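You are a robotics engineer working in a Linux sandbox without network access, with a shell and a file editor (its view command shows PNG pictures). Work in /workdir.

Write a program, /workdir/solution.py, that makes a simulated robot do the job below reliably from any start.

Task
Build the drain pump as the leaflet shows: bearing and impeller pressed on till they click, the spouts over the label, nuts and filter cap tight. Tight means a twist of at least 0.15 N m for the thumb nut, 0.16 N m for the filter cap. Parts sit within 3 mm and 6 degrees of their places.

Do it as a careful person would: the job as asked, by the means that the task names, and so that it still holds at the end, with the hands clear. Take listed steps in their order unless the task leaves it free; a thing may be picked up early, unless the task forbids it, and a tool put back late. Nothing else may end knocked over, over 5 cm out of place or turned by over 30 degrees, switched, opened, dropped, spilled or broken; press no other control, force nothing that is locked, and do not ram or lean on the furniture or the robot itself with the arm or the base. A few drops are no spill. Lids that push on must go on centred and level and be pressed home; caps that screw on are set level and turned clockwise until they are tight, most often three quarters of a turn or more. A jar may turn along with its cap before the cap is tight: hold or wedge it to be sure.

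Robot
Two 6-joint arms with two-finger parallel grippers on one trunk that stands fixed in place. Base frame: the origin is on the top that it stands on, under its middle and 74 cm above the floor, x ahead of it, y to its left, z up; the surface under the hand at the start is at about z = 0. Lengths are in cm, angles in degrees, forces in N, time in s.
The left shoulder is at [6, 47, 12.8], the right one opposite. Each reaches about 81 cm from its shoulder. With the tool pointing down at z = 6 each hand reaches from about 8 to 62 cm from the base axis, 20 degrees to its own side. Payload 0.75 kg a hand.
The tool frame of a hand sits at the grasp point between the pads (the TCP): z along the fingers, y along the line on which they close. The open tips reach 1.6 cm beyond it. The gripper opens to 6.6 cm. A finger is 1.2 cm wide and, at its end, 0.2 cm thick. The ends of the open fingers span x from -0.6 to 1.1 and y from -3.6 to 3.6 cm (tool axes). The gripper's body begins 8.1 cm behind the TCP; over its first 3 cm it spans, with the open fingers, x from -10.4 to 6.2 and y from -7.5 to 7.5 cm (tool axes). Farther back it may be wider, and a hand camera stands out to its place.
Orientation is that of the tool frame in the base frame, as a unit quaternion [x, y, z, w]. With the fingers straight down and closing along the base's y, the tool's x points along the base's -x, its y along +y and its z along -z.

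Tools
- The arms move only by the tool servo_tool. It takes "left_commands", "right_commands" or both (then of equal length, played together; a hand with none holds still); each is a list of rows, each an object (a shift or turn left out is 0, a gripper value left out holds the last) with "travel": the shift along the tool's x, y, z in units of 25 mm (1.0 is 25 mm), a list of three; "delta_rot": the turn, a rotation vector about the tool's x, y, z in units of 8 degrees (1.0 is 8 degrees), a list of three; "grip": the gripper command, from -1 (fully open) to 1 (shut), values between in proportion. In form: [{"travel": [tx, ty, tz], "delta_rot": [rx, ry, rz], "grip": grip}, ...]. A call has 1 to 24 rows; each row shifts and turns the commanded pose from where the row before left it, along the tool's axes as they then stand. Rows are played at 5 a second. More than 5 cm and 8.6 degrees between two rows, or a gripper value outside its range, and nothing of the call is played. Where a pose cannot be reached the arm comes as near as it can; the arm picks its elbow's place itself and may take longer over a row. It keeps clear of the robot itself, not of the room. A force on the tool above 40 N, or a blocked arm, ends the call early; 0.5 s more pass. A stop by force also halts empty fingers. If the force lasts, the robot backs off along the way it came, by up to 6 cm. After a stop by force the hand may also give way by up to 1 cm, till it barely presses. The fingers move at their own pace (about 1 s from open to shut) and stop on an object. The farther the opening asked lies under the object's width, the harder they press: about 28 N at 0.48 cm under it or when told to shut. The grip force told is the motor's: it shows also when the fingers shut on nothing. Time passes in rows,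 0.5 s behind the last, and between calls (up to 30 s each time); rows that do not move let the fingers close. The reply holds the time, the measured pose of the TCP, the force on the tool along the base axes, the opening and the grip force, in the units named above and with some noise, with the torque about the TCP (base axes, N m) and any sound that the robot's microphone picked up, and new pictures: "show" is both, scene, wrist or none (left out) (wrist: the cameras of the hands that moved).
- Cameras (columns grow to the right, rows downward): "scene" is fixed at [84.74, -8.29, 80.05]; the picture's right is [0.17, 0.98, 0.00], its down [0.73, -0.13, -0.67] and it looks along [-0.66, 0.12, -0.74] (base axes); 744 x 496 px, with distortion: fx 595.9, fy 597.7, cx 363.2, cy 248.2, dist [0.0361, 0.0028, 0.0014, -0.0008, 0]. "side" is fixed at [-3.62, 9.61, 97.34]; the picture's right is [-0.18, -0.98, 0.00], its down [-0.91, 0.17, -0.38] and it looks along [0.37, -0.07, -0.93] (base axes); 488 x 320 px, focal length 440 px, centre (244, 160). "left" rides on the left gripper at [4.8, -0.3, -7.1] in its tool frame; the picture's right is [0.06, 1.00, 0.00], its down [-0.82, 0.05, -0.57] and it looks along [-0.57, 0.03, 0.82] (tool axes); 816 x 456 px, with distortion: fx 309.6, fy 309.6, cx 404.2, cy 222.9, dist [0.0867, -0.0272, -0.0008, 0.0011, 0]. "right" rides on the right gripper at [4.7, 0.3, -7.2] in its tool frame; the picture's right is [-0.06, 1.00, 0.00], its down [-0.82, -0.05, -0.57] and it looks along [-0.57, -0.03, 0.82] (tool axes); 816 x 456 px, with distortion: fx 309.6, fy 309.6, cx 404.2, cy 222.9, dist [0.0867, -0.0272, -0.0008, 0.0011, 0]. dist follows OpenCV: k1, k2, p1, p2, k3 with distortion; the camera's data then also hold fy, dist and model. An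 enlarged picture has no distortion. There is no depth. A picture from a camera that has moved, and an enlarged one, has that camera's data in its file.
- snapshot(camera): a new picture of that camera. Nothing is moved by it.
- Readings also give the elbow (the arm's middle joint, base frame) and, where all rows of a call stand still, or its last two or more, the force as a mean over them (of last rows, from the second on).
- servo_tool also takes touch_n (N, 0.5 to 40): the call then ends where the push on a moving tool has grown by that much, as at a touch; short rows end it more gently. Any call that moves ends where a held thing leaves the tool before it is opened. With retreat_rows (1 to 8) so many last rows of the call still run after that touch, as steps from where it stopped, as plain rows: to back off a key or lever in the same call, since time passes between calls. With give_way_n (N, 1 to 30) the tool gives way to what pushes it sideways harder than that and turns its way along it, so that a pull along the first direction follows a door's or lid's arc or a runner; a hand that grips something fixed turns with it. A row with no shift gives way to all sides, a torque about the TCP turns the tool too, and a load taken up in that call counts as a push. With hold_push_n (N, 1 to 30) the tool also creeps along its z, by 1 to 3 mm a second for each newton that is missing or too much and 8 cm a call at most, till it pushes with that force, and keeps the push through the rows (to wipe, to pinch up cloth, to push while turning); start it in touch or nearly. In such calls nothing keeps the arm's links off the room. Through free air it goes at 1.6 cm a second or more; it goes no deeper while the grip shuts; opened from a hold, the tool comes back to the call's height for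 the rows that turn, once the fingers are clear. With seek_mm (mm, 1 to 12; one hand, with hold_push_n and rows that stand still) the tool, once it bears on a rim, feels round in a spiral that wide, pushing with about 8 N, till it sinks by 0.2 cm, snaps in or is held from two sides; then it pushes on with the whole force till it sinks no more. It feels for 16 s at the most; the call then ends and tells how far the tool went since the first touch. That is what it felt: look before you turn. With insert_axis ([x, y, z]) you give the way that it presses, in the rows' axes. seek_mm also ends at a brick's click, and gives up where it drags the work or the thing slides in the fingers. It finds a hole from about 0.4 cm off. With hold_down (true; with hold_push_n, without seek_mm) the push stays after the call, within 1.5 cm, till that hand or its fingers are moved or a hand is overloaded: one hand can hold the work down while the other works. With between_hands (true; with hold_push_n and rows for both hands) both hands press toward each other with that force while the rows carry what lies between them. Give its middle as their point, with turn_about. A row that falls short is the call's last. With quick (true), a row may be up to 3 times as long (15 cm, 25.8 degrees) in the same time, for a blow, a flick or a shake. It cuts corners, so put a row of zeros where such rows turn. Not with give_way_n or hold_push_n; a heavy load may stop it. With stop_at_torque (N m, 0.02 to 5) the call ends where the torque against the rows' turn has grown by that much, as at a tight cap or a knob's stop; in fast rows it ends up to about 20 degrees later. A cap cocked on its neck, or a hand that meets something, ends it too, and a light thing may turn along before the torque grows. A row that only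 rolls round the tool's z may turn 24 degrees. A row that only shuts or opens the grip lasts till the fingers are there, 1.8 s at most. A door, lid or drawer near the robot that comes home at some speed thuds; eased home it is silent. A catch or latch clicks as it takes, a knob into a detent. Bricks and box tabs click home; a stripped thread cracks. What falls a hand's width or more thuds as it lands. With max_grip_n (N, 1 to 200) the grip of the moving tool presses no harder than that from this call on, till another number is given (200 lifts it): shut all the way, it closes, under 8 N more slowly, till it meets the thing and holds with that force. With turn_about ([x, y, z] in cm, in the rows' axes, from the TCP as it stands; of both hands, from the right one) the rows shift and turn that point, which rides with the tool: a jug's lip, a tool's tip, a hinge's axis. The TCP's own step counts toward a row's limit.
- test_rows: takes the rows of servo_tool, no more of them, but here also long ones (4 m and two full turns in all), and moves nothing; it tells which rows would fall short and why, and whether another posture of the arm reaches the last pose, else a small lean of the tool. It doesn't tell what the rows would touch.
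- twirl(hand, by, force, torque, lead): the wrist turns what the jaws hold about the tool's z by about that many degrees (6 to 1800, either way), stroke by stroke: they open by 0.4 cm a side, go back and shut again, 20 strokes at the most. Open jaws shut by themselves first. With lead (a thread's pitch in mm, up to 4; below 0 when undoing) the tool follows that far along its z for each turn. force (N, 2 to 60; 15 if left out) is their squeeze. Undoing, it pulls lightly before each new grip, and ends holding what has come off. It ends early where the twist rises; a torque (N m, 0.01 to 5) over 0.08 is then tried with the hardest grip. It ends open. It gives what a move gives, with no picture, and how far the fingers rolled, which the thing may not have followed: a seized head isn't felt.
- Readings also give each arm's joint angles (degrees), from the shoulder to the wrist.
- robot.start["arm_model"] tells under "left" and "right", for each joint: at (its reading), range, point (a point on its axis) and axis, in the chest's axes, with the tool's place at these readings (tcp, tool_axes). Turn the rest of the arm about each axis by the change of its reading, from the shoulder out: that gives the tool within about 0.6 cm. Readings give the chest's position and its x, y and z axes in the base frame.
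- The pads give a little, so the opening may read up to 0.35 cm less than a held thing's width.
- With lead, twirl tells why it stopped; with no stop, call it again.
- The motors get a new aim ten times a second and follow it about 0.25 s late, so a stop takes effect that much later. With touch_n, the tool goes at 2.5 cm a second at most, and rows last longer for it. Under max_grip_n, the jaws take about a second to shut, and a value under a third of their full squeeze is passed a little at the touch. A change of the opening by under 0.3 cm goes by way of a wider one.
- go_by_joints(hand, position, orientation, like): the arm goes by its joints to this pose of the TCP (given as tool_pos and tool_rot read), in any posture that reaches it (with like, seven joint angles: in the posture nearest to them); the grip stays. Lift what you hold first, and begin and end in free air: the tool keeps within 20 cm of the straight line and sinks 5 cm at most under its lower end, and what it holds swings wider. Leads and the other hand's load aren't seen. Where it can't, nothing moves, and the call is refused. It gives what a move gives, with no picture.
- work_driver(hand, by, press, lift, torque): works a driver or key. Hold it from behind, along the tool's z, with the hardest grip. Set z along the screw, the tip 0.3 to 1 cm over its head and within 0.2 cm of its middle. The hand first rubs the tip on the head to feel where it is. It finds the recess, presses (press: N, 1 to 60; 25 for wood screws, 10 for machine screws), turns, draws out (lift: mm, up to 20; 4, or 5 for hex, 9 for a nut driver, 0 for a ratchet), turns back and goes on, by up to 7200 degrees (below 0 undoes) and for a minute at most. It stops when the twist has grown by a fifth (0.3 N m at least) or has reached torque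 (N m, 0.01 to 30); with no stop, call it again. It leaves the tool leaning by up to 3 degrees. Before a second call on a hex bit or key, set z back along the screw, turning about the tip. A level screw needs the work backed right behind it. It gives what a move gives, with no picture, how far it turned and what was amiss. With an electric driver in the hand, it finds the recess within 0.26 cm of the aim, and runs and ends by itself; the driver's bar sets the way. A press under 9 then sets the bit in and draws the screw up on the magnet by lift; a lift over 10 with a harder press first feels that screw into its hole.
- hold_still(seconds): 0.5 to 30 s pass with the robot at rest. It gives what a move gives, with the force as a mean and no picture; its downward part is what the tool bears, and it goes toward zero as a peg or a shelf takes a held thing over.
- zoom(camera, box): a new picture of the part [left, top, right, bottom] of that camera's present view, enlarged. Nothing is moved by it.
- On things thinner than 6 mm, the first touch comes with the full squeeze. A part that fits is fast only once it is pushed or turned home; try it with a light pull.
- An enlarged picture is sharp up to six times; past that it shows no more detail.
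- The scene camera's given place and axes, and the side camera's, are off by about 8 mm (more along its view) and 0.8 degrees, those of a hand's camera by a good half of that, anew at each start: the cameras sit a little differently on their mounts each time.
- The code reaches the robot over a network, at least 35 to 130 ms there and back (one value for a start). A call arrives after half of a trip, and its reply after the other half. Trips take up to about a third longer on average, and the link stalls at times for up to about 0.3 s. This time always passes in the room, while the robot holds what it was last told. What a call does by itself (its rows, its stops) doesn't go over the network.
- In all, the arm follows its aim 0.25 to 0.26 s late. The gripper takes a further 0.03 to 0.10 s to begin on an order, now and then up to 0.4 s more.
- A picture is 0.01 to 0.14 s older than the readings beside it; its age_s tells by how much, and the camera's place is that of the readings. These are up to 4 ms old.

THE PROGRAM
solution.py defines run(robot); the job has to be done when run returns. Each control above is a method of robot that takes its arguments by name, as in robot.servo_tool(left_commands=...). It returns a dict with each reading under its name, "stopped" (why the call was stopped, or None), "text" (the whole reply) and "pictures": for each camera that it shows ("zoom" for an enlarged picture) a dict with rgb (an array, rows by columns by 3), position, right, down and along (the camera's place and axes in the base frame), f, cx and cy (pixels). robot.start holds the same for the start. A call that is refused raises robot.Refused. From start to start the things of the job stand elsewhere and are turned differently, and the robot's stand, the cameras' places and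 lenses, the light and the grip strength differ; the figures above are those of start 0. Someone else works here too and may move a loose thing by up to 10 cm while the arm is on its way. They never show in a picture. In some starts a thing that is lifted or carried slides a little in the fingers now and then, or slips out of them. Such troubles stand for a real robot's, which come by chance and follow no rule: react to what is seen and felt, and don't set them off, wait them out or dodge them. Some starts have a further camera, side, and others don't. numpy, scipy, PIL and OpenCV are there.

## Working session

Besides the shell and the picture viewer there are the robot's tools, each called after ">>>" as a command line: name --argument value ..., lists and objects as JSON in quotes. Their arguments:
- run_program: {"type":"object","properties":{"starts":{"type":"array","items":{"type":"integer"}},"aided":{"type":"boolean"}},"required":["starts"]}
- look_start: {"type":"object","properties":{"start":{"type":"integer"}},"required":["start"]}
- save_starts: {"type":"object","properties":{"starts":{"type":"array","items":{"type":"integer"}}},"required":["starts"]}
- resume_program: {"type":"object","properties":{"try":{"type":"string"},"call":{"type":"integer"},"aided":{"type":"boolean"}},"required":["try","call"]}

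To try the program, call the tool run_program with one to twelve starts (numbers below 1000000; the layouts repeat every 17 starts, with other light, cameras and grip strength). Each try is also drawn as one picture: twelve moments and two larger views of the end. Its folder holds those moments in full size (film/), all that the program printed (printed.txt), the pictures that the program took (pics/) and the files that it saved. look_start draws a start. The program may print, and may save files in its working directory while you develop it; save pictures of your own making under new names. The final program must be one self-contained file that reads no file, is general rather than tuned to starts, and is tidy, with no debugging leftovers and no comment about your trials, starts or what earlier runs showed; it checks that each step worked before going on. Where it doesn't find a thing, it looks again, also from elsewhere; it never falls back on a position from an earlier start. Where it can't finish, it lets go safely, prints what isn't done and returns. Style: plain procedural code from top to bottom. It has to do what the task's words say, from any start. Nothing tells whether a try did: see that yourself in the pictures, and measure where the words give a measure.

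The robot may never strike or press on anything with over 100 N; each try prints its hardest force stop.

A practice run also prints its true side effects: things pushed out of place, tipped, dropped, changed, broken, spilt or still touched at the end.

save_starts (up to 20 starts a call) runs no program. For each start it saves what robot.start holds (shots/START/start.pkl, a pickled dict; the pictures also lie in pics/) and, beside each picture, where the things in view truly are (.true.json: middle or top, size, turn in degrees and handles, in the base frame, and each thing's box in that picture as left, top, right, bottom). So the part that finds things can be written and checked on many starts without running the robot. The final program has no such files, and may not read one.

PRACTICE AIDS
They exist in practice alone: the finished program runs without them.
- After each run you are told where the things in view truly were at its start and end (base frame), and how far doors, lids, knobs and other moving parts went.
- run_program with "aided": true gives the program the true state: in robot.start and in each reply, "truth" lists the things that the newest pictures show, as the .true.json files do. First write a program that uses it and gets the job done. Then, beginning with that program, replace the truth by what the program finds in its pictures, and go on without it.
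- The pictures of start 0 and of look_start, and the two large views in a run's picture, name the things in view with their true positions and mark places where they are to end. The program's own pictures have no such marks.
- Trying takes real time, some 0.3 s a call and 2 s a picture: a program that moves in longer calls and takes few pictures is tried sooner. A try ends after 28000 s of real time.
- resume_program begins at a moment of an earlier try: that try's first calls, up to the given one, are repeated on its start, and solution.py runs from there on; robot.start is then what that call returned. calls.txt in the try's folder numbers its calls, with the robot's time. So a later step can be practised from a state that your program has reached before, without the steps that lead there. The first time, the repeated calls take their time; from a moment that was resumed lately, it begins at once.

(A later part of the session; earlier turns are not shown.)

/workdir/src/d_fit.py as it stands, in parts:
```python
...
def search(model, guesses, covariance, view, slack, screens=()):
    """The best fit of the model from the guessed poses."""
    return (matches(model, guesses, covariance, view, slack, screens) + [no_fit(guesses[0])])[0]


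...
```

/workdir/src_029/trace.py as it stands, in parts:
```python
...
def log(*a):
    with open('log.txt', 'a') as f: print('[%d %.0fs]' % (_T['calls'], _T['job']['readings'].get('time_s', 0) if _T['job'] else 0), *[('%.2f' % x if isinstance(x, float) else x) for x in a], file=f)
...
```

```bash
cd /workdir && cat src/i_hand.py; cat build.sh; cat src/trace.py
```

```text
# ---------------------------------------------------------------- picking parts up and putting them down

ANY_TURN = range(0, 360, 15)
ACROSS_SPOUTS = [side + extra for side in (90, 270) for extra in range(-30, 31, 15)]


def make_grip(height, depth, width, opening, turns=ANY_TURN):
    """The fingers meet a part at a height on its axis, where it is so wide, and reach past that by depth."""
    return {'height': height, 'depth': depth, 'width': width, 'opening': opening, 'turns': turns}


GRIPS = {'motor': make_grip(5.1, 0.35, 5.4, 6.6, range(30, 360, 60)),
         'rotor': make_grip(5.6, 0.4, 0.6, 2.5),
         'bearing': make_grip(0.8, 0.3, 2.75, 4.2),
         'impeller': make_grip(1.0, 0.4, 1.55, 3.2, range(45, 360, 90)),
         'ring': make_grip(0.25, 0.3, 6.2, 6.6),
         'housing': make_grip(6.5, 0.5, 5.0, 6.6, ACROSS_SPOUTS),
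         'pump': make_grip(11.06, 0.5, 5.0, 6.6, ACROSS_SPOUTS),
         'nut': make_grip(1.0, 0.35, 2.18, 3.8),
         'filter': make_grip(4.5, 0.4, 0.48, 2.5, (0, 180)),
         'cap': make_grip(1.8, 0.5, 5.8, 6.6)}
SIDE_GRIPS = {'rotor': make_grip(2.6, 0.6, 1.9, 3.6),
              'impeller': make_grip(0.3, 0.4, 3.4, 5.0),
              'housing': make_grip(7.0, 0.4, 5.0, 6.6),
              'filter': make_grip(2.7, 0.8, 3.8, 5.6, range(0, 360, 10))}
STUD_GRIP = make_grip(8.9, 0.4, 0.6, 2.5)
# The tilts at which a part is put down: standing if the hand can do that, or else on its side or on its head.
RESTING_TILTS = (0, 12, -12, 22, -22, 90, -90, 100, -100, 180)


def grasp_pose(grip, spin, lean):
    """The tool's pose in the part's frame."""
    from_tips = shift(-TIP[0], 0, grip['depth'] - TIP[2])
    return shift(z=grip['height']) @ turn('z', spin) @ DOWN @ turn('y', lean) @ from_tips


def grasps(part, leans, grip):
    """The ways to take a part as (strain, arm, grip, pose of the tool on the part), the easiest first."""
    job, options = part['job'], []
    points, blocks = obstacles(job, part), hand_blocks(grip['opening'])
    floor = points_of(part)[:, 2].min()
    for lean in leans:
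        for spin in grip['turns']:
            grasp = grasp_pose(grip, spin, lean)
            pose = pose_of(part) @ grasp
            if tilt(pose) > 125 and abs(pose[2, 1]) < 0.35:
                repeats = sum(distance(pose, other) < 2 and np.linalg.norm(step_between(pose, other)[3:]) < 0.45
                              for other in job['tried'])
                extra = (lean / 30) ** 2 + ((180 - tilt(pose)) / 30) ** 2 + 4 * abs(pose[2, 1]) + 2 * repeats
                options += [(strain(arm, pose, blocks, points, floor) + extra, arm, grip, grasp) for arm in job['arms']
                            if reaches(arm, shift(z=2.5) @ pose)
                            and strain(arm, pose @ shift(z=-2.5), blocks, points) < np.inf]
    return sorted((option for option in options if option[0] < np.inf), key=lambda option: option[0])


def height_over(arm, pose):
    return tool_pose(arm)[2, 3] - pose[2, 3]


def line_up(arm, point, mouth):
    """Brings a point of the tool just over where it is at the mouth, a pose of the tool; gives that place's height.

    The aim lies a little toward the shoulder, since the elbow gives outward when the hand sinks.
    """
    target = apply(mouth, point)
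    move(arm, shift(z=0.6) @ mouth, pace=1.2, rest=1)
    settle(arm, shift(z=0.6) @ mouth)
    trim(arm, point, target + 0.07 * unit((arm['shoulder'] - target) * (1, 1, 0)), 0.07)
    tell(arm, 'trimmed %s' % apply(mouth, point))  # DEV
    return target[2]


def thread_in(arm, point, mouth, goal):
    """Goes through a narrow place, the mouth, toward the goal (both poses of the tool)."""
    height = line_up(arm, point, mouth)
    path = [lowered(arm, joints_of(arm), point, height + rise) for rise in (0.2, -0.1, -0.3)]
    drive(arm, path + path_through(arm, [goal], 0.5, path[-1]), rest=1)


def sink(arm, point, height, **options):
    """Lowers a point of the tool to a height by the shoulder alone, so that it doesn't skid if it meets something."""
    joints = joints_of(arm)
    start = apply(chain(arm, joints)[0], point)[2]
    heights = np.linspace(start, height, int(abs(start - height) / 0.4) + 2)[1:]
    drive(arm, [lowered(arm, joints, point, height) for height in heights], rest=1, **options)


def descend(arm, goal):
    """Goes straight to a pose and corrects what the joints' friction leaves over, unless something is in the way."""
    move(arm, goal, pace=1.0, rest=1)
    if height_over(arm, goal) < 0.6:
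        settle(arm, goal, 0.2, 2)


def back_off(arm, length):
    """Draws the hand back along its fingers, and on if what was left of a push keeps it short."""
    goal = within_reach(arm, tool_pose(arm) @ shift(z=-length))
    move(arm, goal, pace=1.2, rest=1)
    settle(arm, goal, 0.8, 2)


def pick_up(part, arm, grip, grasp):
    """Takes a part and lifts it; tells whether it is in the fingers."""
    make_way(arm)
    planned = pose_of(part) @ grasp
    part['job']['tried'].append(planned)
    travel(arm, planned @ shift(z=-4.5), gap=grip['opening'])
    if not look(arm, part) and not look_afresh(arm, part, [2.0]):
        return False
    goal = pose_of(part) @ grasp
    if distance(goal, planned) > 1.5 or np.linalg.norm(step_between(planned, goal)[3:]) > 0.2:
        return False
    if grip['opening'] - grip['width'] < 1:
        top = min(part['model']['points'][:, 2].max() - grip['height'], 1.0) + grip['depth']
        thread_in(arm, TIP, goal @ shift(z=-top), goal)
        if 0.2 < height_over(arm, goal) < 0.8:
            sink(arm, TIP, apply(goal, TIP)[2])
    else:
        move(arm, goal @ shift(z=-2), pace=1.5)
        descend(arm, goal)
    tell(arm, 'down %s' % apply(goal, TIP)); truth(arm['job'], part['kind'])  # DEV
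    if height_over(arm, goal) > 0.8 or not max(grip['width'] - 0.45, 0.15) < set_gap(arm, 0) < grip['width'] + 0.25:
        tell(arm, 'MISSED')  # DEV
        part['job']['empty'] += [centre_of(part)] * (reading(arm, 'finger_gap') < 0.15)
        set_gap(arm, grip['opening'])
        back_off(arm, 4)
        suspect(part, pose_of(part))
        return False
    tell(arm, 'shut')  # DEV
    arm['held'], arm['hold'], arm['span'] = part, inverse(tool_pose(arm)) @ pose_of(part), reading(arm, 'finger_gap')
    arm['hold'][1, 3] -= apply(arm['hold'], (0, 0, grip['height']))[1]
    move(arm, within_reach(arm, shift(z=2.4) @ tool_pose(arm)), pace=1.5, rest=1)
    return still_holds(arm)


def let_go(arm, length=3.5):
    """Opens the fingers while easing off any push, and draws them back."""
    pose = tool_pose(arm)
    drive(arm, [joints_of(arm)], gap=reading(arm, 'finger_gap') + 0.9, rest=2)
    arm['held'] = None
    back_off(arm, length - height_over(arm, pose))


def set_down_pose(arm, part, hold, spots, angles):
    """The tool's pose that best puts a held part on one of the spots, tilted by the first angle that allows it."""
    points, blocks = obstacles(arm['job'], part), hand_blocks(GRIPS[part['kind']]['opening'])
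    spots = [spot for spot in spots if stretch(arm, spot) < 56]
    for angle in (angle for angle in angles if tilt(inverse(hold) @ turn('y', angle)) > 115):
        for spot in spots[:3] + spots[3:60:6]:
            poses = []
            for spin in [0] if part is arm['job']['motor'] else range(0, 360, 20):
                pose = spot @ turn('z', spin) @ inverse(hold) @ turn('y', angle)
                poses.append(shift(z=BOARD_TOP - apply(pose @ hold, part['model']['points'])[:, 2].min()) @ pose)
            costs = [strain(arm, pose, blocks, points) + strain(arm, shift(z=3) @ pose, blocks, points)
                     for pose in poses]
            if min(costs) < np.inf:
                return poses[int(np.argmin(costs))]
    return None


def set_down(arm, spots):
    """Puts the held part down on one of the spots."""
    part = arm['held']
    look_at_held(arm)
    goal = set_down_pose(arm, part, arm['hold'], spots, RESTING_TILTS)
    if goal is None:
        goal = tool_pose(arm)
    travel(arm, shift(z=2.2) @ goal)
    if not still_holds(arm):
        return
    look_at_held(arm)
    bottom = apply(goal @ arm['hold'], part['model']['points'])[:, 2].min()
    goal = shift(z=BOARD_TOP - bottom - 0.1) @ goal
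    move(arm, goal, pace=0.8, rest=1)
    if height_over(arm, goal) > 0.3:
        move(arm, goal, rest=1)
    tell(arm, 'set down')  # DEV
    pose = tool_pose(arm) @ arm['hold']
    let_go(arm, 4.5)
    suspect(part, swung(shift(z=BOARD_TOP - pose[2, 3]) @ pose, pose[:3, 2], UP) if tilt(pose) < 45 else pose)


def free_spots(part, site=WORKPLACE):
    """Places on the board where a part is clear of the others and of the pump's site, the best first."""
    job, radius = part['job'], np.hypot(*part['model']['points'][:, :2].T).max()
    points, options = np.vstack([obstacles(job, part), job['rack']]), []
    for spot in (shift(x, y, BOARD_TOP) for x in np.arange(22.5, 41, 2.5) for y in np.arange(-37.5, 38, 2.5)):
        room = min(np.linalg.norm(points[:, :2] - spot[:2, 3], axis=1).min(), distance(spot, site) - 11) - radius
        if room > 0.8 and 20 < min(stretch(arm, spot) for arm in job['arms']) < 52:
            options.append((8 / min(room, 7) + distance(spot, pose_of(part)) / 25, spot))
    return [spot for _, spot in sorted(options, key=lambda option: option[0])]


def relocate(part, spots):
    """Tries to put a part on one of the spots, as nearly upright as it can; tells whether there is a way."""
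    kind, fallen = part['kind'], tilt(pose_of(part)) > 45
    grips = [GRIPS[kind], SIDE_GRIPS.get(kind, GRIPS[kind])][::-1 if fallen else 1]
    leans = (0, -10, 10) if SYMMETRY[kind] == 360 and not fallen else range(-180, 180, 10)
    options = grasps(part, leans, grips[0]) or grasps(part, leans, grips[1])
    for angle in RESTING_TILTS:
        for _, arm, grip, grasp in options[:16]:
            if set_down_pose(arm, part, inverse(grasp), spots, [angle]) is not None:
                log('RELOCATE', part['kind'], arm['name'], _, 'lean', 180 - tilt(grasp), 'tool tilt', 180 - tilt(pose_of(part) @ grasp), 'to', angle)  # DEV
                if pick_up(part, arm, grip, grasp):
                    set_down(arm, spots)
                return True
    return False


def workable(job, pose, spare):
    """Whether both arms reach over the motor and its posts at a pose, with so much room to spare."""
    places = [(pose, 20.0)] + [(pose @ post, 14.0) for post in POSTS]
    return tilt(pose) < 2 and all(
        place[0, 3] > 18 + spare / 2 and reaches(arm, shift(*place[:2, 3], height + spare) @ DOWN)
        for arm in job['arms'] for place, height in places)


def in_the_way(part, site):
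    """Whether a loose part is too near the motor's foot plate at a site, or will be under the housing's spouts."""
    plate, points = MODELS['motor']['solids'][0]['planes'], apply(inverse(site), points_of(part))
    plate = plate[np.abs(plate[:, 2]) < 0.5]
    return carrier(part) is not part['job']['motor'] and (
        (points @ plate[:, :3].T + plate[:, 3]).max(axis=1).min() < (0.9 if part['kind'] == 'collar' else 2.0)
        or part['kind'] in ('nut', 'filter', 'cap') and np.hypot(*points[:, :2].T).min() < 9.3)


def motor_sites(job, stuck):
    """The poses at which the motor could be worked on, clear of collar and stuck parts, and how cramped each is."""
    fixed = [part for part in resting_parts(job) if part['kind'] == 'collar'] + list(stuck)
    sites = [shift(x, y, BOARD_TOP) @ turn('z', spin)
             for x in (23, 24.5, 26) for y in np.arange(-3, 3.1, 0.75) for spin in ANY_TURN]
    return [(site, sum(not workable(job, site, spare) for spare in (0, 1, 2))) for site in sites
            if workable(job, site, -2) and not any(in_the_way(part, site) for part in fixed)]


def place_motor(job, stuck=()):
    """Stands the motor level where both arms reach it, clear of the stuck parts, after moving others off that site."""
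    motor, sites, spare = job['motor'], motor_sites(job, stuck), 0
    for _ in range(14):
        find(job, [motor])
        pose = pose_of(motor)
        if tilt(pose) > 2:
            sites = [(site, cramped) for site, cramped in sites
                     if distance(site, pose) > 2 or angle_between(site[:3, 0], pose[:3, 0]) > 10]
        settled = tilt(pose) < 2 and not any(located(part) and in_the_way(part, pose) for part in stuck)
        if not sites or settled and (stuck or workable(job, pose, spare)):
            job['site'] = pose if workable(job, pose, spare) else job['site']
            return
        ways = grasps(motor, (0, -10, 10), GRIPS[motor['kind']])[:6]
        costs = [sum(9 if part['kind'] == 'ring' else 1 for part in resting_parts(job) if in_the_way(part, site))
                 + 2 * cramped + distance(site, WORKPLACE) / 4 + np.linalg.norm(step_between(pose, site)[3:]) / 8
                 + 20 * all(strain(arm, site @ grasp) == np.inf for _, arm, _, grasp in ways)
                 for site, cramped in sites]
        site = sites[int(np.argmin(costs))][0]
        blockers = [part for part in resting_parts(job) if in_the_way(part, site) and part['kind'] != 'collar'][:1]
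        log('SITE', site[:2, 3], heading(site[:3, 0]), len(sites), min(costs), [part['kind'] for part in blockers])  # DEV
        spare = spare if blockers else -2
        if not (relocate(blockers[0], free_spots(blockers[0], site)) if blockers else relocate(motor, [site])):
            sites = [(other, cramped) for other, cramped in sites
                     if other is not site and not any(in_the_way(part, other) for part in blockers)]


def liftable(job):
    """Whether the pump can be lifted: by its spigot until the ring is on, by its neck once a nut holds the housing."""
    fitted = [part['kind'] for part in job['parts'] if part['seat'] is not None]
    return 'nut' in fitted if job['motor']['kind'] == 'pump' else 'ring' not in fitted


def astray(job, limit):
    """Whether the pump should go back, being tilted, or awkwardly placed and more than limit (cm) from its site."""
    pose = pose_of(job['motor'])
    awkward = distance(pose, job['site']) > limit and not workable(job, pose, 0)
    return job['restored'] < 5 and (tilt(pose) > 3 or awkward)


def restore_pump(job):
    """Takes the pump back to its site; while it can't be lifted, it is slid there by a stud."""
    motor = job['motor']
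    job['restored'] += 1
    if liftable(job):
        place_motor(job)
        return
    way = shift(*(job['site'] - pose_of(motor))[:2, 3])
    blocks, points = hand_blocks(STUD_GRIP['opening']), obstacles(job)
    poses = [pose_of(motor) @ post @ grasp_pose(STUD_GRIP, spin, 0) for post in POSTS for spin in ANY_TURN]
    options = [(strain(arm, pose, blocks, points) + strain(arm, shift(z=2) @ way @ pose) + distance(pose, job['site']),
                arm, pose) for arm in job['arms'] for pose in poses]
    cost, arm, pose = min(options, key=lambda option: option[0])
    if cost == np.inf:
        raise RuntimeError('the pump is out of reach')
    make_way(arm)
    travel(arm, shift(z=3) @ pose, gap=STUD_GRIP['opening'])
    descend(arm, pose)
    if set_gap(arm, 0) > 0.15:
        tell(arm, 'DRAG')  # DEV
        move(arm, way @ pose, pace=0.6, rest=1)
        suspect(motor, way @ pose_of(motor), 2.0)
    else:
        suspect(motor, pose_of(motor))
    let_go(arm)


def clear_round(part):
    """Moves the nearest thing that can be moved away from a part that the fingers can't get at."""
    job, motor, place = part['job'], part['job']['motor'], centre_of(part)[:2]
    gaps = [(np.linalg.norm(points_of(other)[:, :2] - place, axis=1).min(), other) for other in resting_parts(job)
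            if other is not part and other['seat'] is None and other['kind'] != 'collar']
    for gap, other in sorted(gaps, key=lambda entry: entry[0]):
        if gap < 6 and other is motor and liftable(job):
            return place_motor(job, [part])
        if gap < 6 and other is not motor and relocate(other, free_spots(other)):
            return None
    raise RuntimeError(f"there is no way to take the {part['kind']}")


#!/bin/sh
# build.sh [exp] : dev build ; build.sh final : clean build
cd /workdir
if [ "$1" = final ]; then cat src/[a-k]_*.py | grep -v '# DEV$' > solution.py
else cat src/[a-k]_*.py src/trace.py ${1:+exp/$1.py} > solution.py; fi
python -c "import ast;ast.parse(open('solution.py').read())" && wc -l solution.py
# ---- dev only
import pickle, os, time as _time
np.set_printoptions(precision=2, suppress=True, linewidth=220)
_T = {'n': 0, 'job': None, 'calls': 0, 't0': _time.time()}
_NAMES = {'pump motor': 'motor', 'magnet rotor': 'rotor', 'brass bearing': 'bearing', 'impeller': 'impeller', 'seal ring': 'ring', 'pump housing': 'housing', 'thumb nut': 'nut', 'fluff filter': 'filter', 'filter cap': 'cap'}
_DEG = np.array([1, 1, 1, 57.3, 57.3, 57.3])
def truth_pose(t):
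    n = _NAMES[t['name']]
    return shift(t['centre'][0], t['centre'][1], max(t['foot_top_z'][0], 0.5)) @ turn('z', t['yaw']) @ shift(y={'motor': -1.1, 'housing': 0.1}.get(n, 0))
def log(*a):
    with open('log.txt', 'a') as f: print('[%d %.0fs]' % (_T['calls'], _T['job']['readings'].get('time_s', 0) if _T['job'] else 0), *[('%.2f' % x if isinstance(x, float) else x) for x in a], file=f)
def trace(name, view, items, fit=None, expected=None):
    _T['n'] += 1
    text = '%03d %s' % (_T['n'], name)
    if fit: text += ' s=%.2f p=%.2f n=%d' % (fit['score'], fit['proof'], fit['count'])
    log(' #' + text, *((fit['pose'][:3, 3], 'tilt %.1f' % tilt(fit['pose'])) if fit else ()), *(('d', step_between(expected, fit['pose']) * _DEG) if expected is not None else ()))
    os.makedirs('tr', exist_ok=True)
    pts = []
    for k, (m, p) in enumerate(items):
        pts.append(project(view, apply(p, visible_edges(m, p, view, view['screens'])[0])))
    ok, jpg = cv2.imencode('.jpg', view['image'].astype('uint8'), [cv2.IMWRITE_JPEG_QUALITY, 96, cv2.IMWRITE_JPEG_SAMPLING_FACTOR, cv2.IMWRITE_JPEG_SAMPLING_FACTOR_444])
    with open('trace.pkl', 'ab') as f:
        pickle.dump({'n': _T['n'], 'text': text, 'name': name, 'jpg': jpg, 'pts': pts, 'poses': [p for m, p in items], 'expected': expected, 'fit': fit and {k: v for k, v in fit.items() if k != 'view'},
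                     'gap': _T.get('gap'), 'view': {k: v for k, v in view.items() if k not in ('image', 'fields', 'screens', 'arm', 'colours')}}, f)
_call0, _hand_view0 = call, hand_view
def hand_view(arm, picture):
    _T['gap'] = reading(arm, 'finger_gap')
    return _hand_view0(arm, picture)
def call(job, tool, **a):
    _T['job'] = job; _T['calls'] += 1
    if _time.process_time() > 900 and not _T.get('capped'): _T['capped'] = 1; raise RuntimeError('DEV cpu cap')
    r = _call0(job, tool, **a)
    extra = [l for l in r['text'].split('\n') if not l.startswith(('left_', 'right_', 'time_s', 'chest', 'left joints', 'right joints', 'stops so far')) and 'times; it has' not in l and l != r['stopped']]
    if extra or r['stopped']: log('   !', tool, r['stopped'], extra)
    return r
def tell(arm, text=''):
    p = tool_pose(arm); h = p @ arm['hold'] if arm['held'] else p @ shift(*TIP) @ DOWN
    log('  ', text, arm['name'], h[:3, 3], 'axis', h[:2, 2] * 57.3, 'gap', reading(arm, 'finger_gap'), 'gf', reading(arm, 'gripper_force'), 'F', reading(arm, 'force'), 'T', reading(arm, 'wrist_torque'), 'q', joints_of(arm).round(1))
def truth(job, *kinds):
    for t in job['readings'].get('truth', []):
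        if _NAMES.get(t['name']) in kinds: log('   TRUTH', t['name'], t['centre'], t['yaw'], t['tilt'], t['foot_top_z'])
def checkpoint(job, name, *extra):
    robot = job.pop('robot'); job['readings'].pop('pictures', 0); job['extra'] = extra
    with open('ck_%s_%d.pkl' % (name, _T['calls']), 'wb') as f: pickle.dump((job, _T['calls'], _T['n']), f)
    job['robot'] = robot
    log('CHECKPOINT', name, 'real %.0f cpu %.0f' % (_time.time() - _T['t0'], _time.process_time()))
def watch(job, name, place, *kinds):
    for cam in ('scene',):
        pic = job['scene'] if 'scene' in job else job.setdefault('scene', {k: v for k, v in make_view(job['robot'].start['pictures'][cam]).items() if k != 'image'})
        x, y = project(pic, np.asarray(place)); x = np.clip(x, 63, pic['size'][0] - 63); y = np.clip(y, 43, pic['size'][1] - 43)
        trace(name, make_view(call(job, 'zoom', camera=cam, box=[int(x - 62), int(y - 42), int(x + 62), int(y + 42)])['pictures']['zoom']), [])
    truth(job, *kinds)
def restore(robot, path):
    job, _T['calls'], _T['n'] = pickle.load(open(path, 'rb'))
    job['robot'] = robot; _T['job'] = job
    return job
def watch_truth(arm, *kinds):
    if 'truth' in arm['job']['readings']:
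        call(arm['job'], 'snapshot', camera=arm['name']); p = tool_pose(arm)[:3, 3]
        log('   TRUTH', *[(t['name'][-5:], t['centre'], t['yaw']) for t in arm['job']['readings']['truth'] if _NAMES.get(t['name']) in kinds and np.linalg.norm((t['centre'] - p)[:2]) < (10 if 'motor' in t['name'] else 4)])
def finish(job, steps):
    import resource; log('FINISH', steps, 'MB', resource.getrusage(0).ru_maxrss // 1024, 'real %.0f cpu %.0f' % (_time.time() - _T['t0'], _time.process_time()))
_lose0, _visit0 = lose, visit
def lose(part, place): log('LOSE', part['kind'], place); _lose0(part, place)
def visit(job, points, arm=None):
    arm = _visit0(job, points, arm); log('VISIT', arm['name'], points.mean(axis=0), tool_pose(arm)[:3, 3]); return arm
cv2.setNumThreads(1)
```

```bash
cd /workdir && cat nl.sh; ls runs | tail -12; grep -n "CHECKPOINT\|LOSE\|MISFIT\|FASTENED" runs/029_start81/log.txt 2>/dev/null | cut -c1-150 || true; ls runs/029_start81 | head -30
```

```text
#!/bin/sh
# nl.sh RUN from_call to_call : compact log
awk -v a=$2 -v b=${3:-99999} '{n=substr($1,2)+0; if(n>=a&&n<=b)print}' runs/$1/log.txt | sed 's/ gf [0-9.]*//; s/servo_tool stopped//; s/; the commanded pose is now the measured one//; s/np.float64//g; s/array//g; s/ q \[.* \([-0-9.]*\) *\]$/ q6 \1/; s/  */ /g' | grep -v "TRUTH [a-z]" | cut -c1-${W:-190}
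027_start78
028_start67
029_start69
029_start71
029_start74
029_start75
029_start79
029_start80
029_start81
029_start82
029_start83
029_start84
88:[81 85s] CHECKPOINT motor real 245 cpu 28
137:[140 164s] CHECKPOINT rotor real 370 cpu 39
150:[160 189s] MISFIT rotor felt True seen (array([ 0.02,  0.04, -0.04]), np.float64(0.4))
151:[160 189s] CHECKPOINT bearing real 406 cpu 40
165:[183 220s] MISFIT bearing felt True seen (array([0.01, 0.01, 0.03]), np.float64(0.3))
166:[183 220s] CHECKPOINT impeller real 464 cpu 42
180:[204 247s] MISFIT impeller felt True seen (array([ 0.04, -0.  , -0.03]), np.float64(0.1))
181:[204 247s] CHECKPOINT ring real 511 cpu 44
197:[229 280s] MISFIT ring felt True seen (array([ 0.01, -0.01,  0.  ]), np.float64(0.4))
198:[229 280s] CHECKPOINT housing real 571 cpu 46
211:[249 311s] MISFIT housing felt True seen (array([ 0.06,  0.05, -0.07]), np.float64(0.4))
212:[249 311s] CHECKPOINT nut real 632 cpu 48
232:[274 360s] MISFIT nut felt True seen None
242:[284 376s] FASTENED nut False None
252:[293 386s] FASTENED nut False None
262:[302 396s] FASTENED nut False None
263:[302 396s] LOSE nut [20.7  11.74 20.21]
298:[341 470s] MISFIT nut felt True seen (array([-0.09, -0.05,  0.  ]), np.float64(0.4))
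362:[414 628s] FASTENED nut True (array([ 0.01, -0.01,  0.05]), np.float64(0.6))
363:[414 628s] CHECKPOINT nut real 1198 cpu 102
376:[432 653s] MISFIT nut felt True seen (array([-0.  ,  0.02, -0.02]), np.float64(0.4))
435:[497 798s] FASTENED nut True (array([-0.01,  0.07,  0.02]), np.float64(0.5))
436:[497 798s] CHECKPOINT nut real 1609 cpu 109
489:[568 920s] MISFIT nut felt True seen None
495:[575 932s] FASTENED nut False (array([ 0.25,  0.1 , -2.31]), np.float64(7.3))
500:[581 940s] FASTENED nut False (array([ 0.25,  0.03, -2.14]), np.float64(7.4))
510:[590 950s] FASTENED nut False None
520:[599 963s] FASTENED nut False None
530:[608 976s] FASTENED nut False None
531:[608 976s] LOSE nut [26.99 -6.37 19.91]
580:[674 1086s] MISFIT nut felt True seen (array([ 0.09, -0.01,  0.06]), np.float64(0.3))
640:[738 1226s] FASTENED nut True (array([ 0.08, -0.01,  0.07]), np.float64(0.5))
641:[738 1226s] CHECKPOINT filter real 2322 cpu 157
645:[743 1238s] LOSE filter [14.74  4.34  1.97]
763:[892 1708s] LOSE cap [18 -8]
764:[892 1708s] LOSE collar [18 -8]
775:[901 1750s] LOSE cap [25.6  -5.12  3.46]
823:[978 1899s] MISFIT filter felt True seen (array([-0.06,  0.1 , -0.28]), np.float64(0.2))
824:[978 1899s] CHECKPOINT cap real 3448 cpu 678
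838:[1000 1930s] MISFIT cap felt True seen (array([ 0.05, -0.02, -0.07]), np.float64(0.4))
877:[1047 2024s] FASTENED cap True (array([ 0.02, -0.02, -0.06]), np.float64(0.4))
calls.txt
ck_bearing_160.pkl
ck_cap_978.pkl
ck_filter_738.pkl
ck_housing_229.pkl
ck_impeller_183.pkl
ck_motor_81.pkl
ck_nut_249.pkl
ck_nut_414.pkl
ck_nut_497.pkl
ck_ring_204.pkl
ck_rotor_140.pkl
film
film.png
log.txt
pics
printed.txt
solution.py
tr
trace.pkl
```

```bash
cd /workdir && W=200 ./nl.sh 029_start81 249 275; echo; W=200 ./nl.sh 029_start81 497 570
```

```text
[249 311s] #115 fitted housing s=0.79 p=0.80 n=482 [24.54 0.08 5.38] tilt 0.5 d [-0.08 -0.02 -0.07 -0.13 -0.33 0.19]
[249 311s] MISFIT housing felt True seen (([ 0.06, 0.05, -0.07]), (0.4))
[249 311s] CHECKPOINT nut real 632 cpu 48
[249 311s] FIT nut right lean 0.00
[251 315s] #116 nut s=0.75 p=0.75 n=301 [ 22.39 -25.04 1.01] tilt 0.7 d [-0.02 -0.08 0.1 -0.51 -0.42 -3.61]
[253 318s] down [ 22.41 -25. 1.57] right [ 22.4 -24.85 1.56] axis [-0.2 0. ] gap 3.86 F [1.8, 0.5, 2.5] T [-0.04, 0.13, 0.03] q6 12.6
[254 320s] shut right [ 22.4 -24.85 1.52] axis [-0.16 -0.1 ] gap 2.01 F [1.7, 0.6, 4.6] T [-0.07, 0.1, 0.03] q6 12.5
[258 327s] #117 held nut s=0.68 p=0.70 n=257 [21.81 5.14 11.85] tilt 0.5 d [ 0.01 -0.03 0.06 0.11 -0.08 -0. ]
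[259 327s] #118 pump s=0.68 p=0.73 n=318 [24.65 0.05 0.78] tilt 0.8 d [ 0.02 -0.03 -0.11 -0.2 -0.6 0.15]
[262 331s] trimmed [21.75 4.9 10.15] right [21.77 4.88 11.12] axis [-0.81 -0.44] gap 2.01 F [4.4, 14.2, 2.2] T [-0.02, -0.08, -0.05] q6 -17.2
[263 332s] neared 0.20 right [21.47 4.89 10.35] axis [-0.65 0.22] gap 2.01 F [-0.6, -2.7, 1.2] T [0.04, -0.07, 0.04] q6 -17.1
[264 334s] entered -0.08 right [21.43 4.86 10.08] axis [-0.58 0.79] gap 2.01 F [-2.8, -12.7, 4.4] T [0.1, -0.01, 0.01] q6 
[265 351s] ! servo_tool None ['the right tool went since the first touch: [-0.11, -0.82, -0.55]']
[265 351s] sought -0.61 right [21.32 4.01 9.54] axis [-0.27 0.79] gap 2.01 F [1.6, 1.1, 13.6] T [-0.17, 0.1, 0.08] q6 -17.4
[266 352s] pressed -0.95 right [21.35 3.93 8.53] axis [-0.28 1.6 ] gap 2.01 F [-3.1, -11.4, 10.7] T [0.16, 0.05, 0.05] q6 -17.2
[270 356s] #119 pump s=0.72 p=0.71 n=353 [24.64 0.18 0.82] tilt 0.8 d [ 0.01 0.12 -0.05 -0.38 -0.33 -0.46]
[271 356s] #120 fitted nut s=0.18 p=0.19 n=268 [22.21 4.72 8.79] tilt 2.5 d [ 0.42 -0.34 -0.68 -2.26 0.57 0.07]
[271 356s] #121 fitted nut s=0.24 p=0.27 n=281 [22.17 4.55 8.45] tilt 15.7 d [ 0.38 -0.51 -1.02 -5.42 -14.38 0.21]
[272 360s] VISIT right [21.79 5.07 10.34] [20.58 -1.87 20. ]
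[273 360s] #122 pump s=0.81 p=0.82 n=781 [24.62 0.13 0.82] tilt 0.8 d [-0.01 -0.05 -0.06 -0.36 -0.27 -0.12]
[274 360s] #123 fitted nut s=0.25 p=0.26 n=300 [22.47 4.78 9.82] tilt 1.8 d [ 0.68 -0.23 0.33 -1.38 1.11 -0.28]
[274 360s] #124 fitted nut s=0.30 p=0.29 n=290 [22.63 5.48 9.13] tilt 15.1 d [ 0.84 0.48 -0.36 14.18 5.93 0.41]
[274 360s] MISFIT nut felt True seen None

[497 798s] #213 fitted nut s=0.83 p=0.83 n=296 [21.35 -3.75 8.93] tilt 0.3 d [-0.04 -0.06 0.02 0.01 0.45 -0.01]
[497 798s] FASTENED nut True (([-0.01, 0.07, 0.02]), (0.5))
[497 798s] CHECKPOINT nut real 1609 cpu 109
[497 798s] RELOCATE nut left 18.34 lean 110.00 tool tilt 25.34 to 90
[500 807s] #214 rough nut s=0.62 p=0.64 n=272 [11.36 7.55 1.06] tilt 89.2 d [-0.09 0.02 -0.06 -1.16 3.06 0.61]
[501 807s] rivals 0.60
[501 807s] #215 nut s=0.58 p=0.60 n=269 [11.35 7.55 1.08] tilt 89.1 d [-0.1 0.02 -0.05 -1.05 2.09 0.89]
[505 813s] down [11.84 6.49 0.81] left [12.1 6.36 1.05] axis [-27.79 13.52] gap 3.60 F [2.3, -0.7, 12.1] T [0.12, -0.08, 0.07] q6 50.7
[506 814s] shut left [11.39 6.33 0.68] axis [-27. 13.77] gap 2.01 F [-0.4, 1.6, 5.8] T [-0.13, 0.0, 0.02] q6 50.6
[508 815s] #216 held nut s=0.60 p=0.62 n=252 [10.71 7.84 3.1 ] tilt 90.2 d [-0.1 0.07 0.2 0.39 0.16 0.17]
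[510 819s] #217 held nut s=0.64 p=0.66 n=252 [21.29 24.06 4.27] tilt 87.5 d [-0.01 0.03 -0.23 -1.82 -0.88 -0.68]
[511 821s] set down left [21.65 24.49 2.03] axis [ 23.37 -52.28] gap 2.01 F [-4.3, 3.6, 15.3] T [0.21, 0.18, 0.05] q6 -22.1
[514 829s] VISIT left [22. 23.7 2.06] [15.96 33.95 17.73]
[515 829s] #218 collar s=0.92 p=0.94 n=230 [24.97 11.88 0.97] tilt 0.3 d [-0.02 0.09 0.05 -0.24 -0.11 0.06]
[516 829s] #219 rough nut s=0.62 p=0.64 n=315 [21.95 24.41 1.83] tilt 89.8 d [ 0.3 -0.08 -0.2 1.71 0.63 -0.56]
[517 829s] rivals 0.59 0.45
[517 829s] #220 nut s=0.59 p=0.59 n=315 [21.92 24.44 1.88] tilt 89.6 d [ 0.27 -0.06 -0.15 1.53 0.59 0.91]
[517 829s] RELOCATE nut left 7.70 lean 40.00 tool tilt 51.10 to 0
[520 838s] #221 rough nut s=0.71 p=0.74 n=300 [22.01 24.49 2.02] tilt 90.4 d [ 0.09 0.05 0.14 1.51 -1.33 -0.74]
[521 838s] rivals 0.74
[521 838s] #222 nut s=0.71 p=0.74 n=300 [22. 24.48 2.01] tilt 90.5 d [ 0.08 0.05 0.13 5.16 -9.16 -0.28]
[521 838s] RELOCATE nut left 6.20 lean 60.00 tool tilt 30.37 to 12
[524 846s] #223 rough nut s=0.77 p=0.75 n=259 [21.94 24.43 2.01] tilt 90.3 d [ 0.02 -0.09 0.02 -0.51 1.81 -0.82]
[525 846s] rivals 0.75
[525 846s] #224 nut s=0.77 p=0.75 n=259 [21.94 24.43 2.01] tilt 90.3 d [ 0.02 -0.09 0.02 -0.47 1.77 -0.85]
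[527 850s] down [22.3 23.74 1.66] left [22.18 23.77 1.59] axis [ 8.79 -27.81] gap 3.80 F [0.2, -1.2, 3.0] T [0.14, 0.0, -0.03] q6 -1.3
[528 851s] shut left [22.17 23.84 1.46] axis [ 8.84 -27.72] gap 2.08 F [0.3, -3.1, 4.1] T [-0.02, 0.09, 0.05] q6 -1.4
[530 852s] #225 held nut s=0.74 p=0.53 n=164 [21.83 24.38 4.39] tilt 90.6 d [0.03 0.03 0.07 0.12 0.05 0.47]
[533 860s] #226 held nut s=0.64 p=0.38 n=162 [22.86 25.09 3.39] tilt 11.6 d [ 0.02 0.01 0.01 -0.18 0.55 -0.05]
[534 861s] set down left [22.67 24.94 1.02] axis [-11.01 0.32] gap 2.08 F [1.0, -0.3, 3.0] T [-0.02, 0.09, 0.0] q6 -157.1
[538 871s] VISIT left [22.67 24.94 1.77] [19.14 31.18 17.79]
[539 871s] #227 collar s=0.91 p=0.93 n=232 [24.98 11.9 1.01] tilt 0.3 d [-0.02 0.1 0.1 -0.29 -0.07 0.09]
[540 871s] #228 rough nut s=0.73 p=0.75 n=300 [22.42 24.96 0.96] tilt 0.5 d [-0.25 0.02 0.06 -0.1 0.49 0. ]
[541 871s] rivals 0.77 0.39
[541 871s] #229 nut s=0.75 p=0.77 n=300 [22.41 24.96 0.97] tilt 0.6 d [-0.26 0.02 0.07 -0.01 0.59 -0.05]
[541 871s] FIT nut left lean 0.00
[543 875s] #230 nut s=0.79 p=0.81 n=301 [22.45 24.98 0.98] tilt 0.4 d [ 0.03 0.04 0.08 0.23 0.32 -1.16]
[547 880s] down [22.45 24.95 1.56] left [22.43 24.95 1.76] axis [-0.23 -0.08] gap 3.80 F [-0.2, 1.8, -5.6] T [-0.1, -0.06, -0.05] q6 -7.3
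[548 881s] shut left [22.45 24.89 1.86] axis [-0.32 0.23] gap 2.01 F [0.3, 0.0, -0.3] T [0.06, -0.04, 0.01] q6 -7.5
[551 886s] #231 held nut s=0.72 p=0.72 n=242 [30.79 -0.7 11.52] tilt 1.2 d [0. 0.03 0.06 0.24 0.24 0. ]
[552 886s] #232 pump s=0.76 p=0.78 n=218 [25.15 0.38 0.86] tilt 0.3 d [ 0.01 -0.1 -0.03 -0.18 0.36 0.2 ]
[557 892s] trimmed [30.65 -0.7 10.19] left [30.48 -0.94 11.39] axis [-0.04 0.98] gap 2.01 F [-3.8, 5.8, -3.7] T [0.01, 0.05, 0.04] q6 21.6
[558 894s] neared 0.31 left [30.55 -1.11 10.5 ] axis [0.02 0.47] gap 2.01 F [1.3, -1.3, 2.8] T [0.08, 0.12, -0.11] q6 21.7
[559 895s] entered 0.03 left [30.53 -1.06 10.22] axis [ 0.3 -0.12] gap 2.01 F [-5.7, 12.3, 4.1] T [-0.05, -0.01, -0.04] q6 21.6
[560 912s] ! servo_tool None ['the left tool went since the first touch: [0.11, -0.35, -0.45]']
[560 912s] sought -0.41 left [30.64 -1.43 9.78] axis [0.17 0.17] gap 2.01 F [-0.7, 0.1, 11.3] T [0.25, 0.1, 0.08] q6 
[561 913s] pressed 0.06 left [30.79 -1.56 9.57] axis [0.1 0.32] gap 2.01 F [-3.6, 7.8, 13.5] T [0.04, 0.04, 0.09] q6 21.9
[562 915s] ! servo_tool None ['heard: thud']
[564 917s] #233 pump s=0.77 p=0.77 n=200 [25.16 0.44 0.9 ] tilt 0.3 d [ 0. 0.06 0. -0.16 0.09 0.22]
[565 917s] #234 fitted nut s=0.44 p=0.09 n=72 [30.62 -0.79 6.32] tilt 0.1 d [-0.04 -0.16 -3.19 0.14 -0.15 -0.01]
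[565 917s] #235 fitted nut s=0.24 p=0.23 n=252 [30.29 -0.87 8.1 ] tilt 9.8 d [-0.37 -0.25 -1.41 -8.02 5.52 0.43]
[566 920s] VISIT left [30.66 -0.63 10.38] [26.93 5.3 20.23]
[567 920s] #236 pump s=0.76 p=0.77 n=686 [25.15 0.45 0.85] tilt 0.3 d [-0. 0.01 -0.05 -0.19 -0.12 -0.07]
[568 920s] #237 fitted nut s=0.14 p=0.16 n=300 [30.02 -0.93 10.85] tilt 2.5 d [-0.62 -0.32 1.34 1.17 -2.25 -0.08]
[568 920s] #238 fitted nut s=0.15 p=0.19 n=300 [29.85 -1.06 11.4 ] tilt 6.3 d [-0.79 -0.45 1.89 -4.75 -4.08 -0.06]
[568 920s] MISFIT nut felt True seen None
```

```bash
cd /workdir && cat > st3.py <<'E'
import re, sys, glob, numpy as np
rows=[]
for b in sys.argv[1:]:
  for d in sorted(glob.glob('runs/%s_*'%b)):
    kind=None; cur=None
    for l in open(d+'/log.txt'):
        m=re.search(r'\] FIT (\w+)',l)
        if m: kind=m.group(1)
        v=[np.array(x.split(),float) for x in re.findall(r'\[([-0-9. ]+)\]',l.split(']',1)[1])]
        if ' trimmed ' in l: tgt=v[0]; tr=v[1]
        if ' neared ' in l: cur=dict(run=d[5:],kind=kind,tgt=tgt,near=np.linalg.norm((v[0]-tgt)[:2]),seek=None,h=None,pr=None); rows.append(cur)
        if ' entered ' in l or ' again ' in l: cur['h']=float(l.split()[3]); cur['ent']=np.linalg.norm((v[0]-cur['tgt'])[:2])
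        if ' sought ' in l: cur['seek']=(float(l.split()[3]), round(np.linalg.norm((v[0]-cur['tgt'])[:2]),2))
        if ' pressed ' in l and cur and 'fit' not in cur: cur['pr']=(float(l.split()[3]), round(np.linalg.norm((v[0]-cur['tgt'])[:2]),2))
        if 'MISFIT' in l and cur: cur['fit']='None' not in l
for k in ('rotor','bearing','impeller','ring','housing','nut','filter','cap'):
    r=[x for x in rows if x['kind']==k]
    n=np.array([x['near'] for x in r]); s=np.array([x['seek'] is not None for x in r])
    print(k,len(r),'near pct',np.percentile(n,[50,75,90,100]).round(2),'seek rate by bin',[(int(((n>=a)&(n<b)).sum()),int(s[(n>=a)&(n<b)].sum())) for a,b in ((0,.1),(.1,.15),(.15,.2),(.2,.25),(.25,.3),(.3,9))])
    p=np.array([x['pr'] for x in r if x['pr']]); print('    pressed h',np.percentile(p[:,0],[0,5,50,95,100]).round(2),'off',np.percentile(p[:,1],[50,90,95,100]).round(2))
    for x in r:
        if x['seek'] and x['seek'][1]>0.3 or x['pr'] and x['pr'][1]>0.35: print('      ',x['run'],round(x['near'],2),x['seek'],x['pr'],x.get('fit'))
E
python st3.py 025 027 029 | sed 's/np.float64//g'
```

```text
rotor 35 near pct [0.13 0.18 0.22 0.25] seek rate by bin [(8, 0), (14, 5), (8, 1), (5, 0), (0, 0), (0, 0)]
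    pressed h [-0.66 -0.09  0.07  0.19  1.29] off [0.15 0.24 0.39 0.88]
       025_start51 0.14 (-1.52, (0.65)) (1.29, (0.88)) True
       027_start68 0.13 (-1.51, (0.38)) (-0.66, (0.23)) True
       029_start83 0.13 (-4.0, (0.68)) (-0.1, (0.65)) True
bearing 44 near pct [0.1  0.18 0.22 0.33] seek rate by bin [(22, 0), (6, 0), (8, 0), (4, 0), (2, 0), (2, 0)]
    pressed h [-0.04 -0.03  0.02  0.07  0.27] off [0.09 0.19 0.21 0.21]
impeller 34 near pct [0.1  0.16 0.2  0.27] seek rate by bin [(17, 1), (8, 4), (5, 2), (3, 3), (1, 0), (0, 0)]
    pressed h [-0.07 -0.06 -0.02  0.03  0.03] off [0.1  0.14 0.15 0.19]
       025_start60 0.12 (-1.29, (0.34)) None True
ring 37 near pct [0.13 0.21 0.27 0.35] seek rate by bin [(12, 6), (10, 6), (5, 3), (4, 4), (5, 3), (1, 1)]
    pressed h [-0.15 -0.1   0.02  0.18  0.33] off [0.1  0.57 0.7  0.95]
       025_start53 0.21 (-0.75, (0.35)) (0.06, (0.34)) True
       025_start62 0.28 (-0.85, (0.45)) (-0.04, (0.44)) True
       027_start67 0.13 (-0.86, (0.7)) (-0.06, (0.71)) True
       027_start70 0.19 (-0.95, (0.69)) (-0.15, (0.7)) True
       027_start73 0.05 (-0.92, (0.94)) (-0.12, (0.95)) True
       027_start77 0.21 (-0.75, (0.52)) (0.05, (0.5)) True
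       027_start78 0.28 (-0.82, (0.69)) (-0.01, (0.68)) True
housing 34 near pct [0.12 0.19 0.27 0.38] seek rate by bin [(13, 2), (10, 3), (4, 0), (3, 0), (2, 0), (2, 1)]
    pressed h [-0.15 -0.08  0.03  0.11  0.57] off [0.11 0.22 0.25 0.31]
       029_start75 0.38 (-0.04, (1.05)) None None
nut 102 near pct [0.13 0.18 0.22 0.42] seek rate by bin [(34, 5), (31, 5), (20, 7), (11, 7), (3, 2), (3, 3)]
    pressed h [-0.95 -0.12  0.    0.06  0.12] off [0.11 0.2  0.4  1.05]
       025_start53 0.14 (-0.76, (0.51)) (-0.1, (0.53)) True
       025_start53 0.18 (-0.78, (0.59)) (-0.12, (0.6)) True
       025_start54 0.25 (-0.72, (0.41)) (-0.05, (0.4)) True
       027_start66 0.13 (-0.67, (0.62)) (0.0, (0.62)) True
       027_start67 0.03 (-0.82, (0.43)) (-0.15, (0.39)) True
       027_start77 0.22 (-0.79, (0.37)) (-0.11, (0.39)) True
       029_start71 0.36 (-0.39, (1.11)) None None
       029_start81 0.28 (-0.61, (0.99)) (-0.95, (1.05)) False
       029_start81 0.42 (-0.41, (0.73)) (0.06, (0.87)) False
filter 37 near pct [0.16 0.21 0.23 0.26] seek rate by bin [(7, 0), (7, 2), (11, 2), (11, 2), (1, 0), (0, 0)]
    pressed h [-0.04 -0.03  0.01  0.04  0.38] off [0.1  0.17 0.19 0.23]
cap 33 near pct [0.11 0.16 0.19 0.2 ] seek rate by bin [(16, 0), (8, 0), (8, 0), (1, 0), (0, 0), (0, 0)]
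    pressed h [-0.12 -0.11 -0.06  0.01  0.25] off [0.06 0.15 0.16 0.27]
```

```bash
cd /workdir && cat ed.py && cat runs/02[579]_*/log.txt | grep -o "fitted [a-z]* s=.*" | python -c "
import sys,re,numpy as np,collections
D=collections.defaultdict(list)
for l in sys.stdin:
    k=l.split()[1]; s=float(re.search(r's=([-0-9.]+)',l).group(1)); n=int(re.search(r'n=(\d+)',l).group(1))
    d=np.array(re.search(r' d \[(.*)\]',l).group(1).split(),float)
    if s>(0.4 if n>200 else 0.45) and n>25: D[k].append(d[2])
for k,v in D.items(): print(k,len(v),np.sort(v)[:8])
"
```

```text
def sub(f,a,b,n=1):
    f='/workdir/src/'+f+'.py'; s=open(f).read(); assert s.count(a)>=1,(f,a); assert n==0 or s.count(a)==1,('many',f,a); open(f,'w').write(s.replace(a,b))
def between(f,a,b,new):
    f='/workdir/src/'+f+'.py'; s=open(f).read(); i=s.index(a); j=s.index(b,i+1) if b else len(s); open(f,'w').write(s[:i]+new+s[j:])
rotor 34 [-0.23 -0.13 -0.12 -0.1  -0.1  -0.09 -0.06 -0.05]
bearing 40 [0.   0.02 0.02 0.02 0.02 0.03 0.03 0.04]
impeller 34 [-0.07 -0.06 -0.05 -0.05 -0.05 -0.04 -0.03 -0.03]
ring 37 [-0.05 -0.05 -0.04 -0.03 -0.02 -0.02 -0.02 -0.02]
housing 33 [-0.11 -0.09 -0.07 -0.07 -0.07 -0.06 -0.04 -0.04]
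nut 1929 [-2.14 -0.05 -0.04 -0.03 -0.03 -0.02 -0.02 -0.02]
filter 37 [-0.34 -0.32 -0.32 -0.3  -0.28 -0.28 -0.28 -0.27]
cap 381 [-0.11 -0.09 -0.08 -0.08 -0.08 -0.07 -0.07 -0.07]
```

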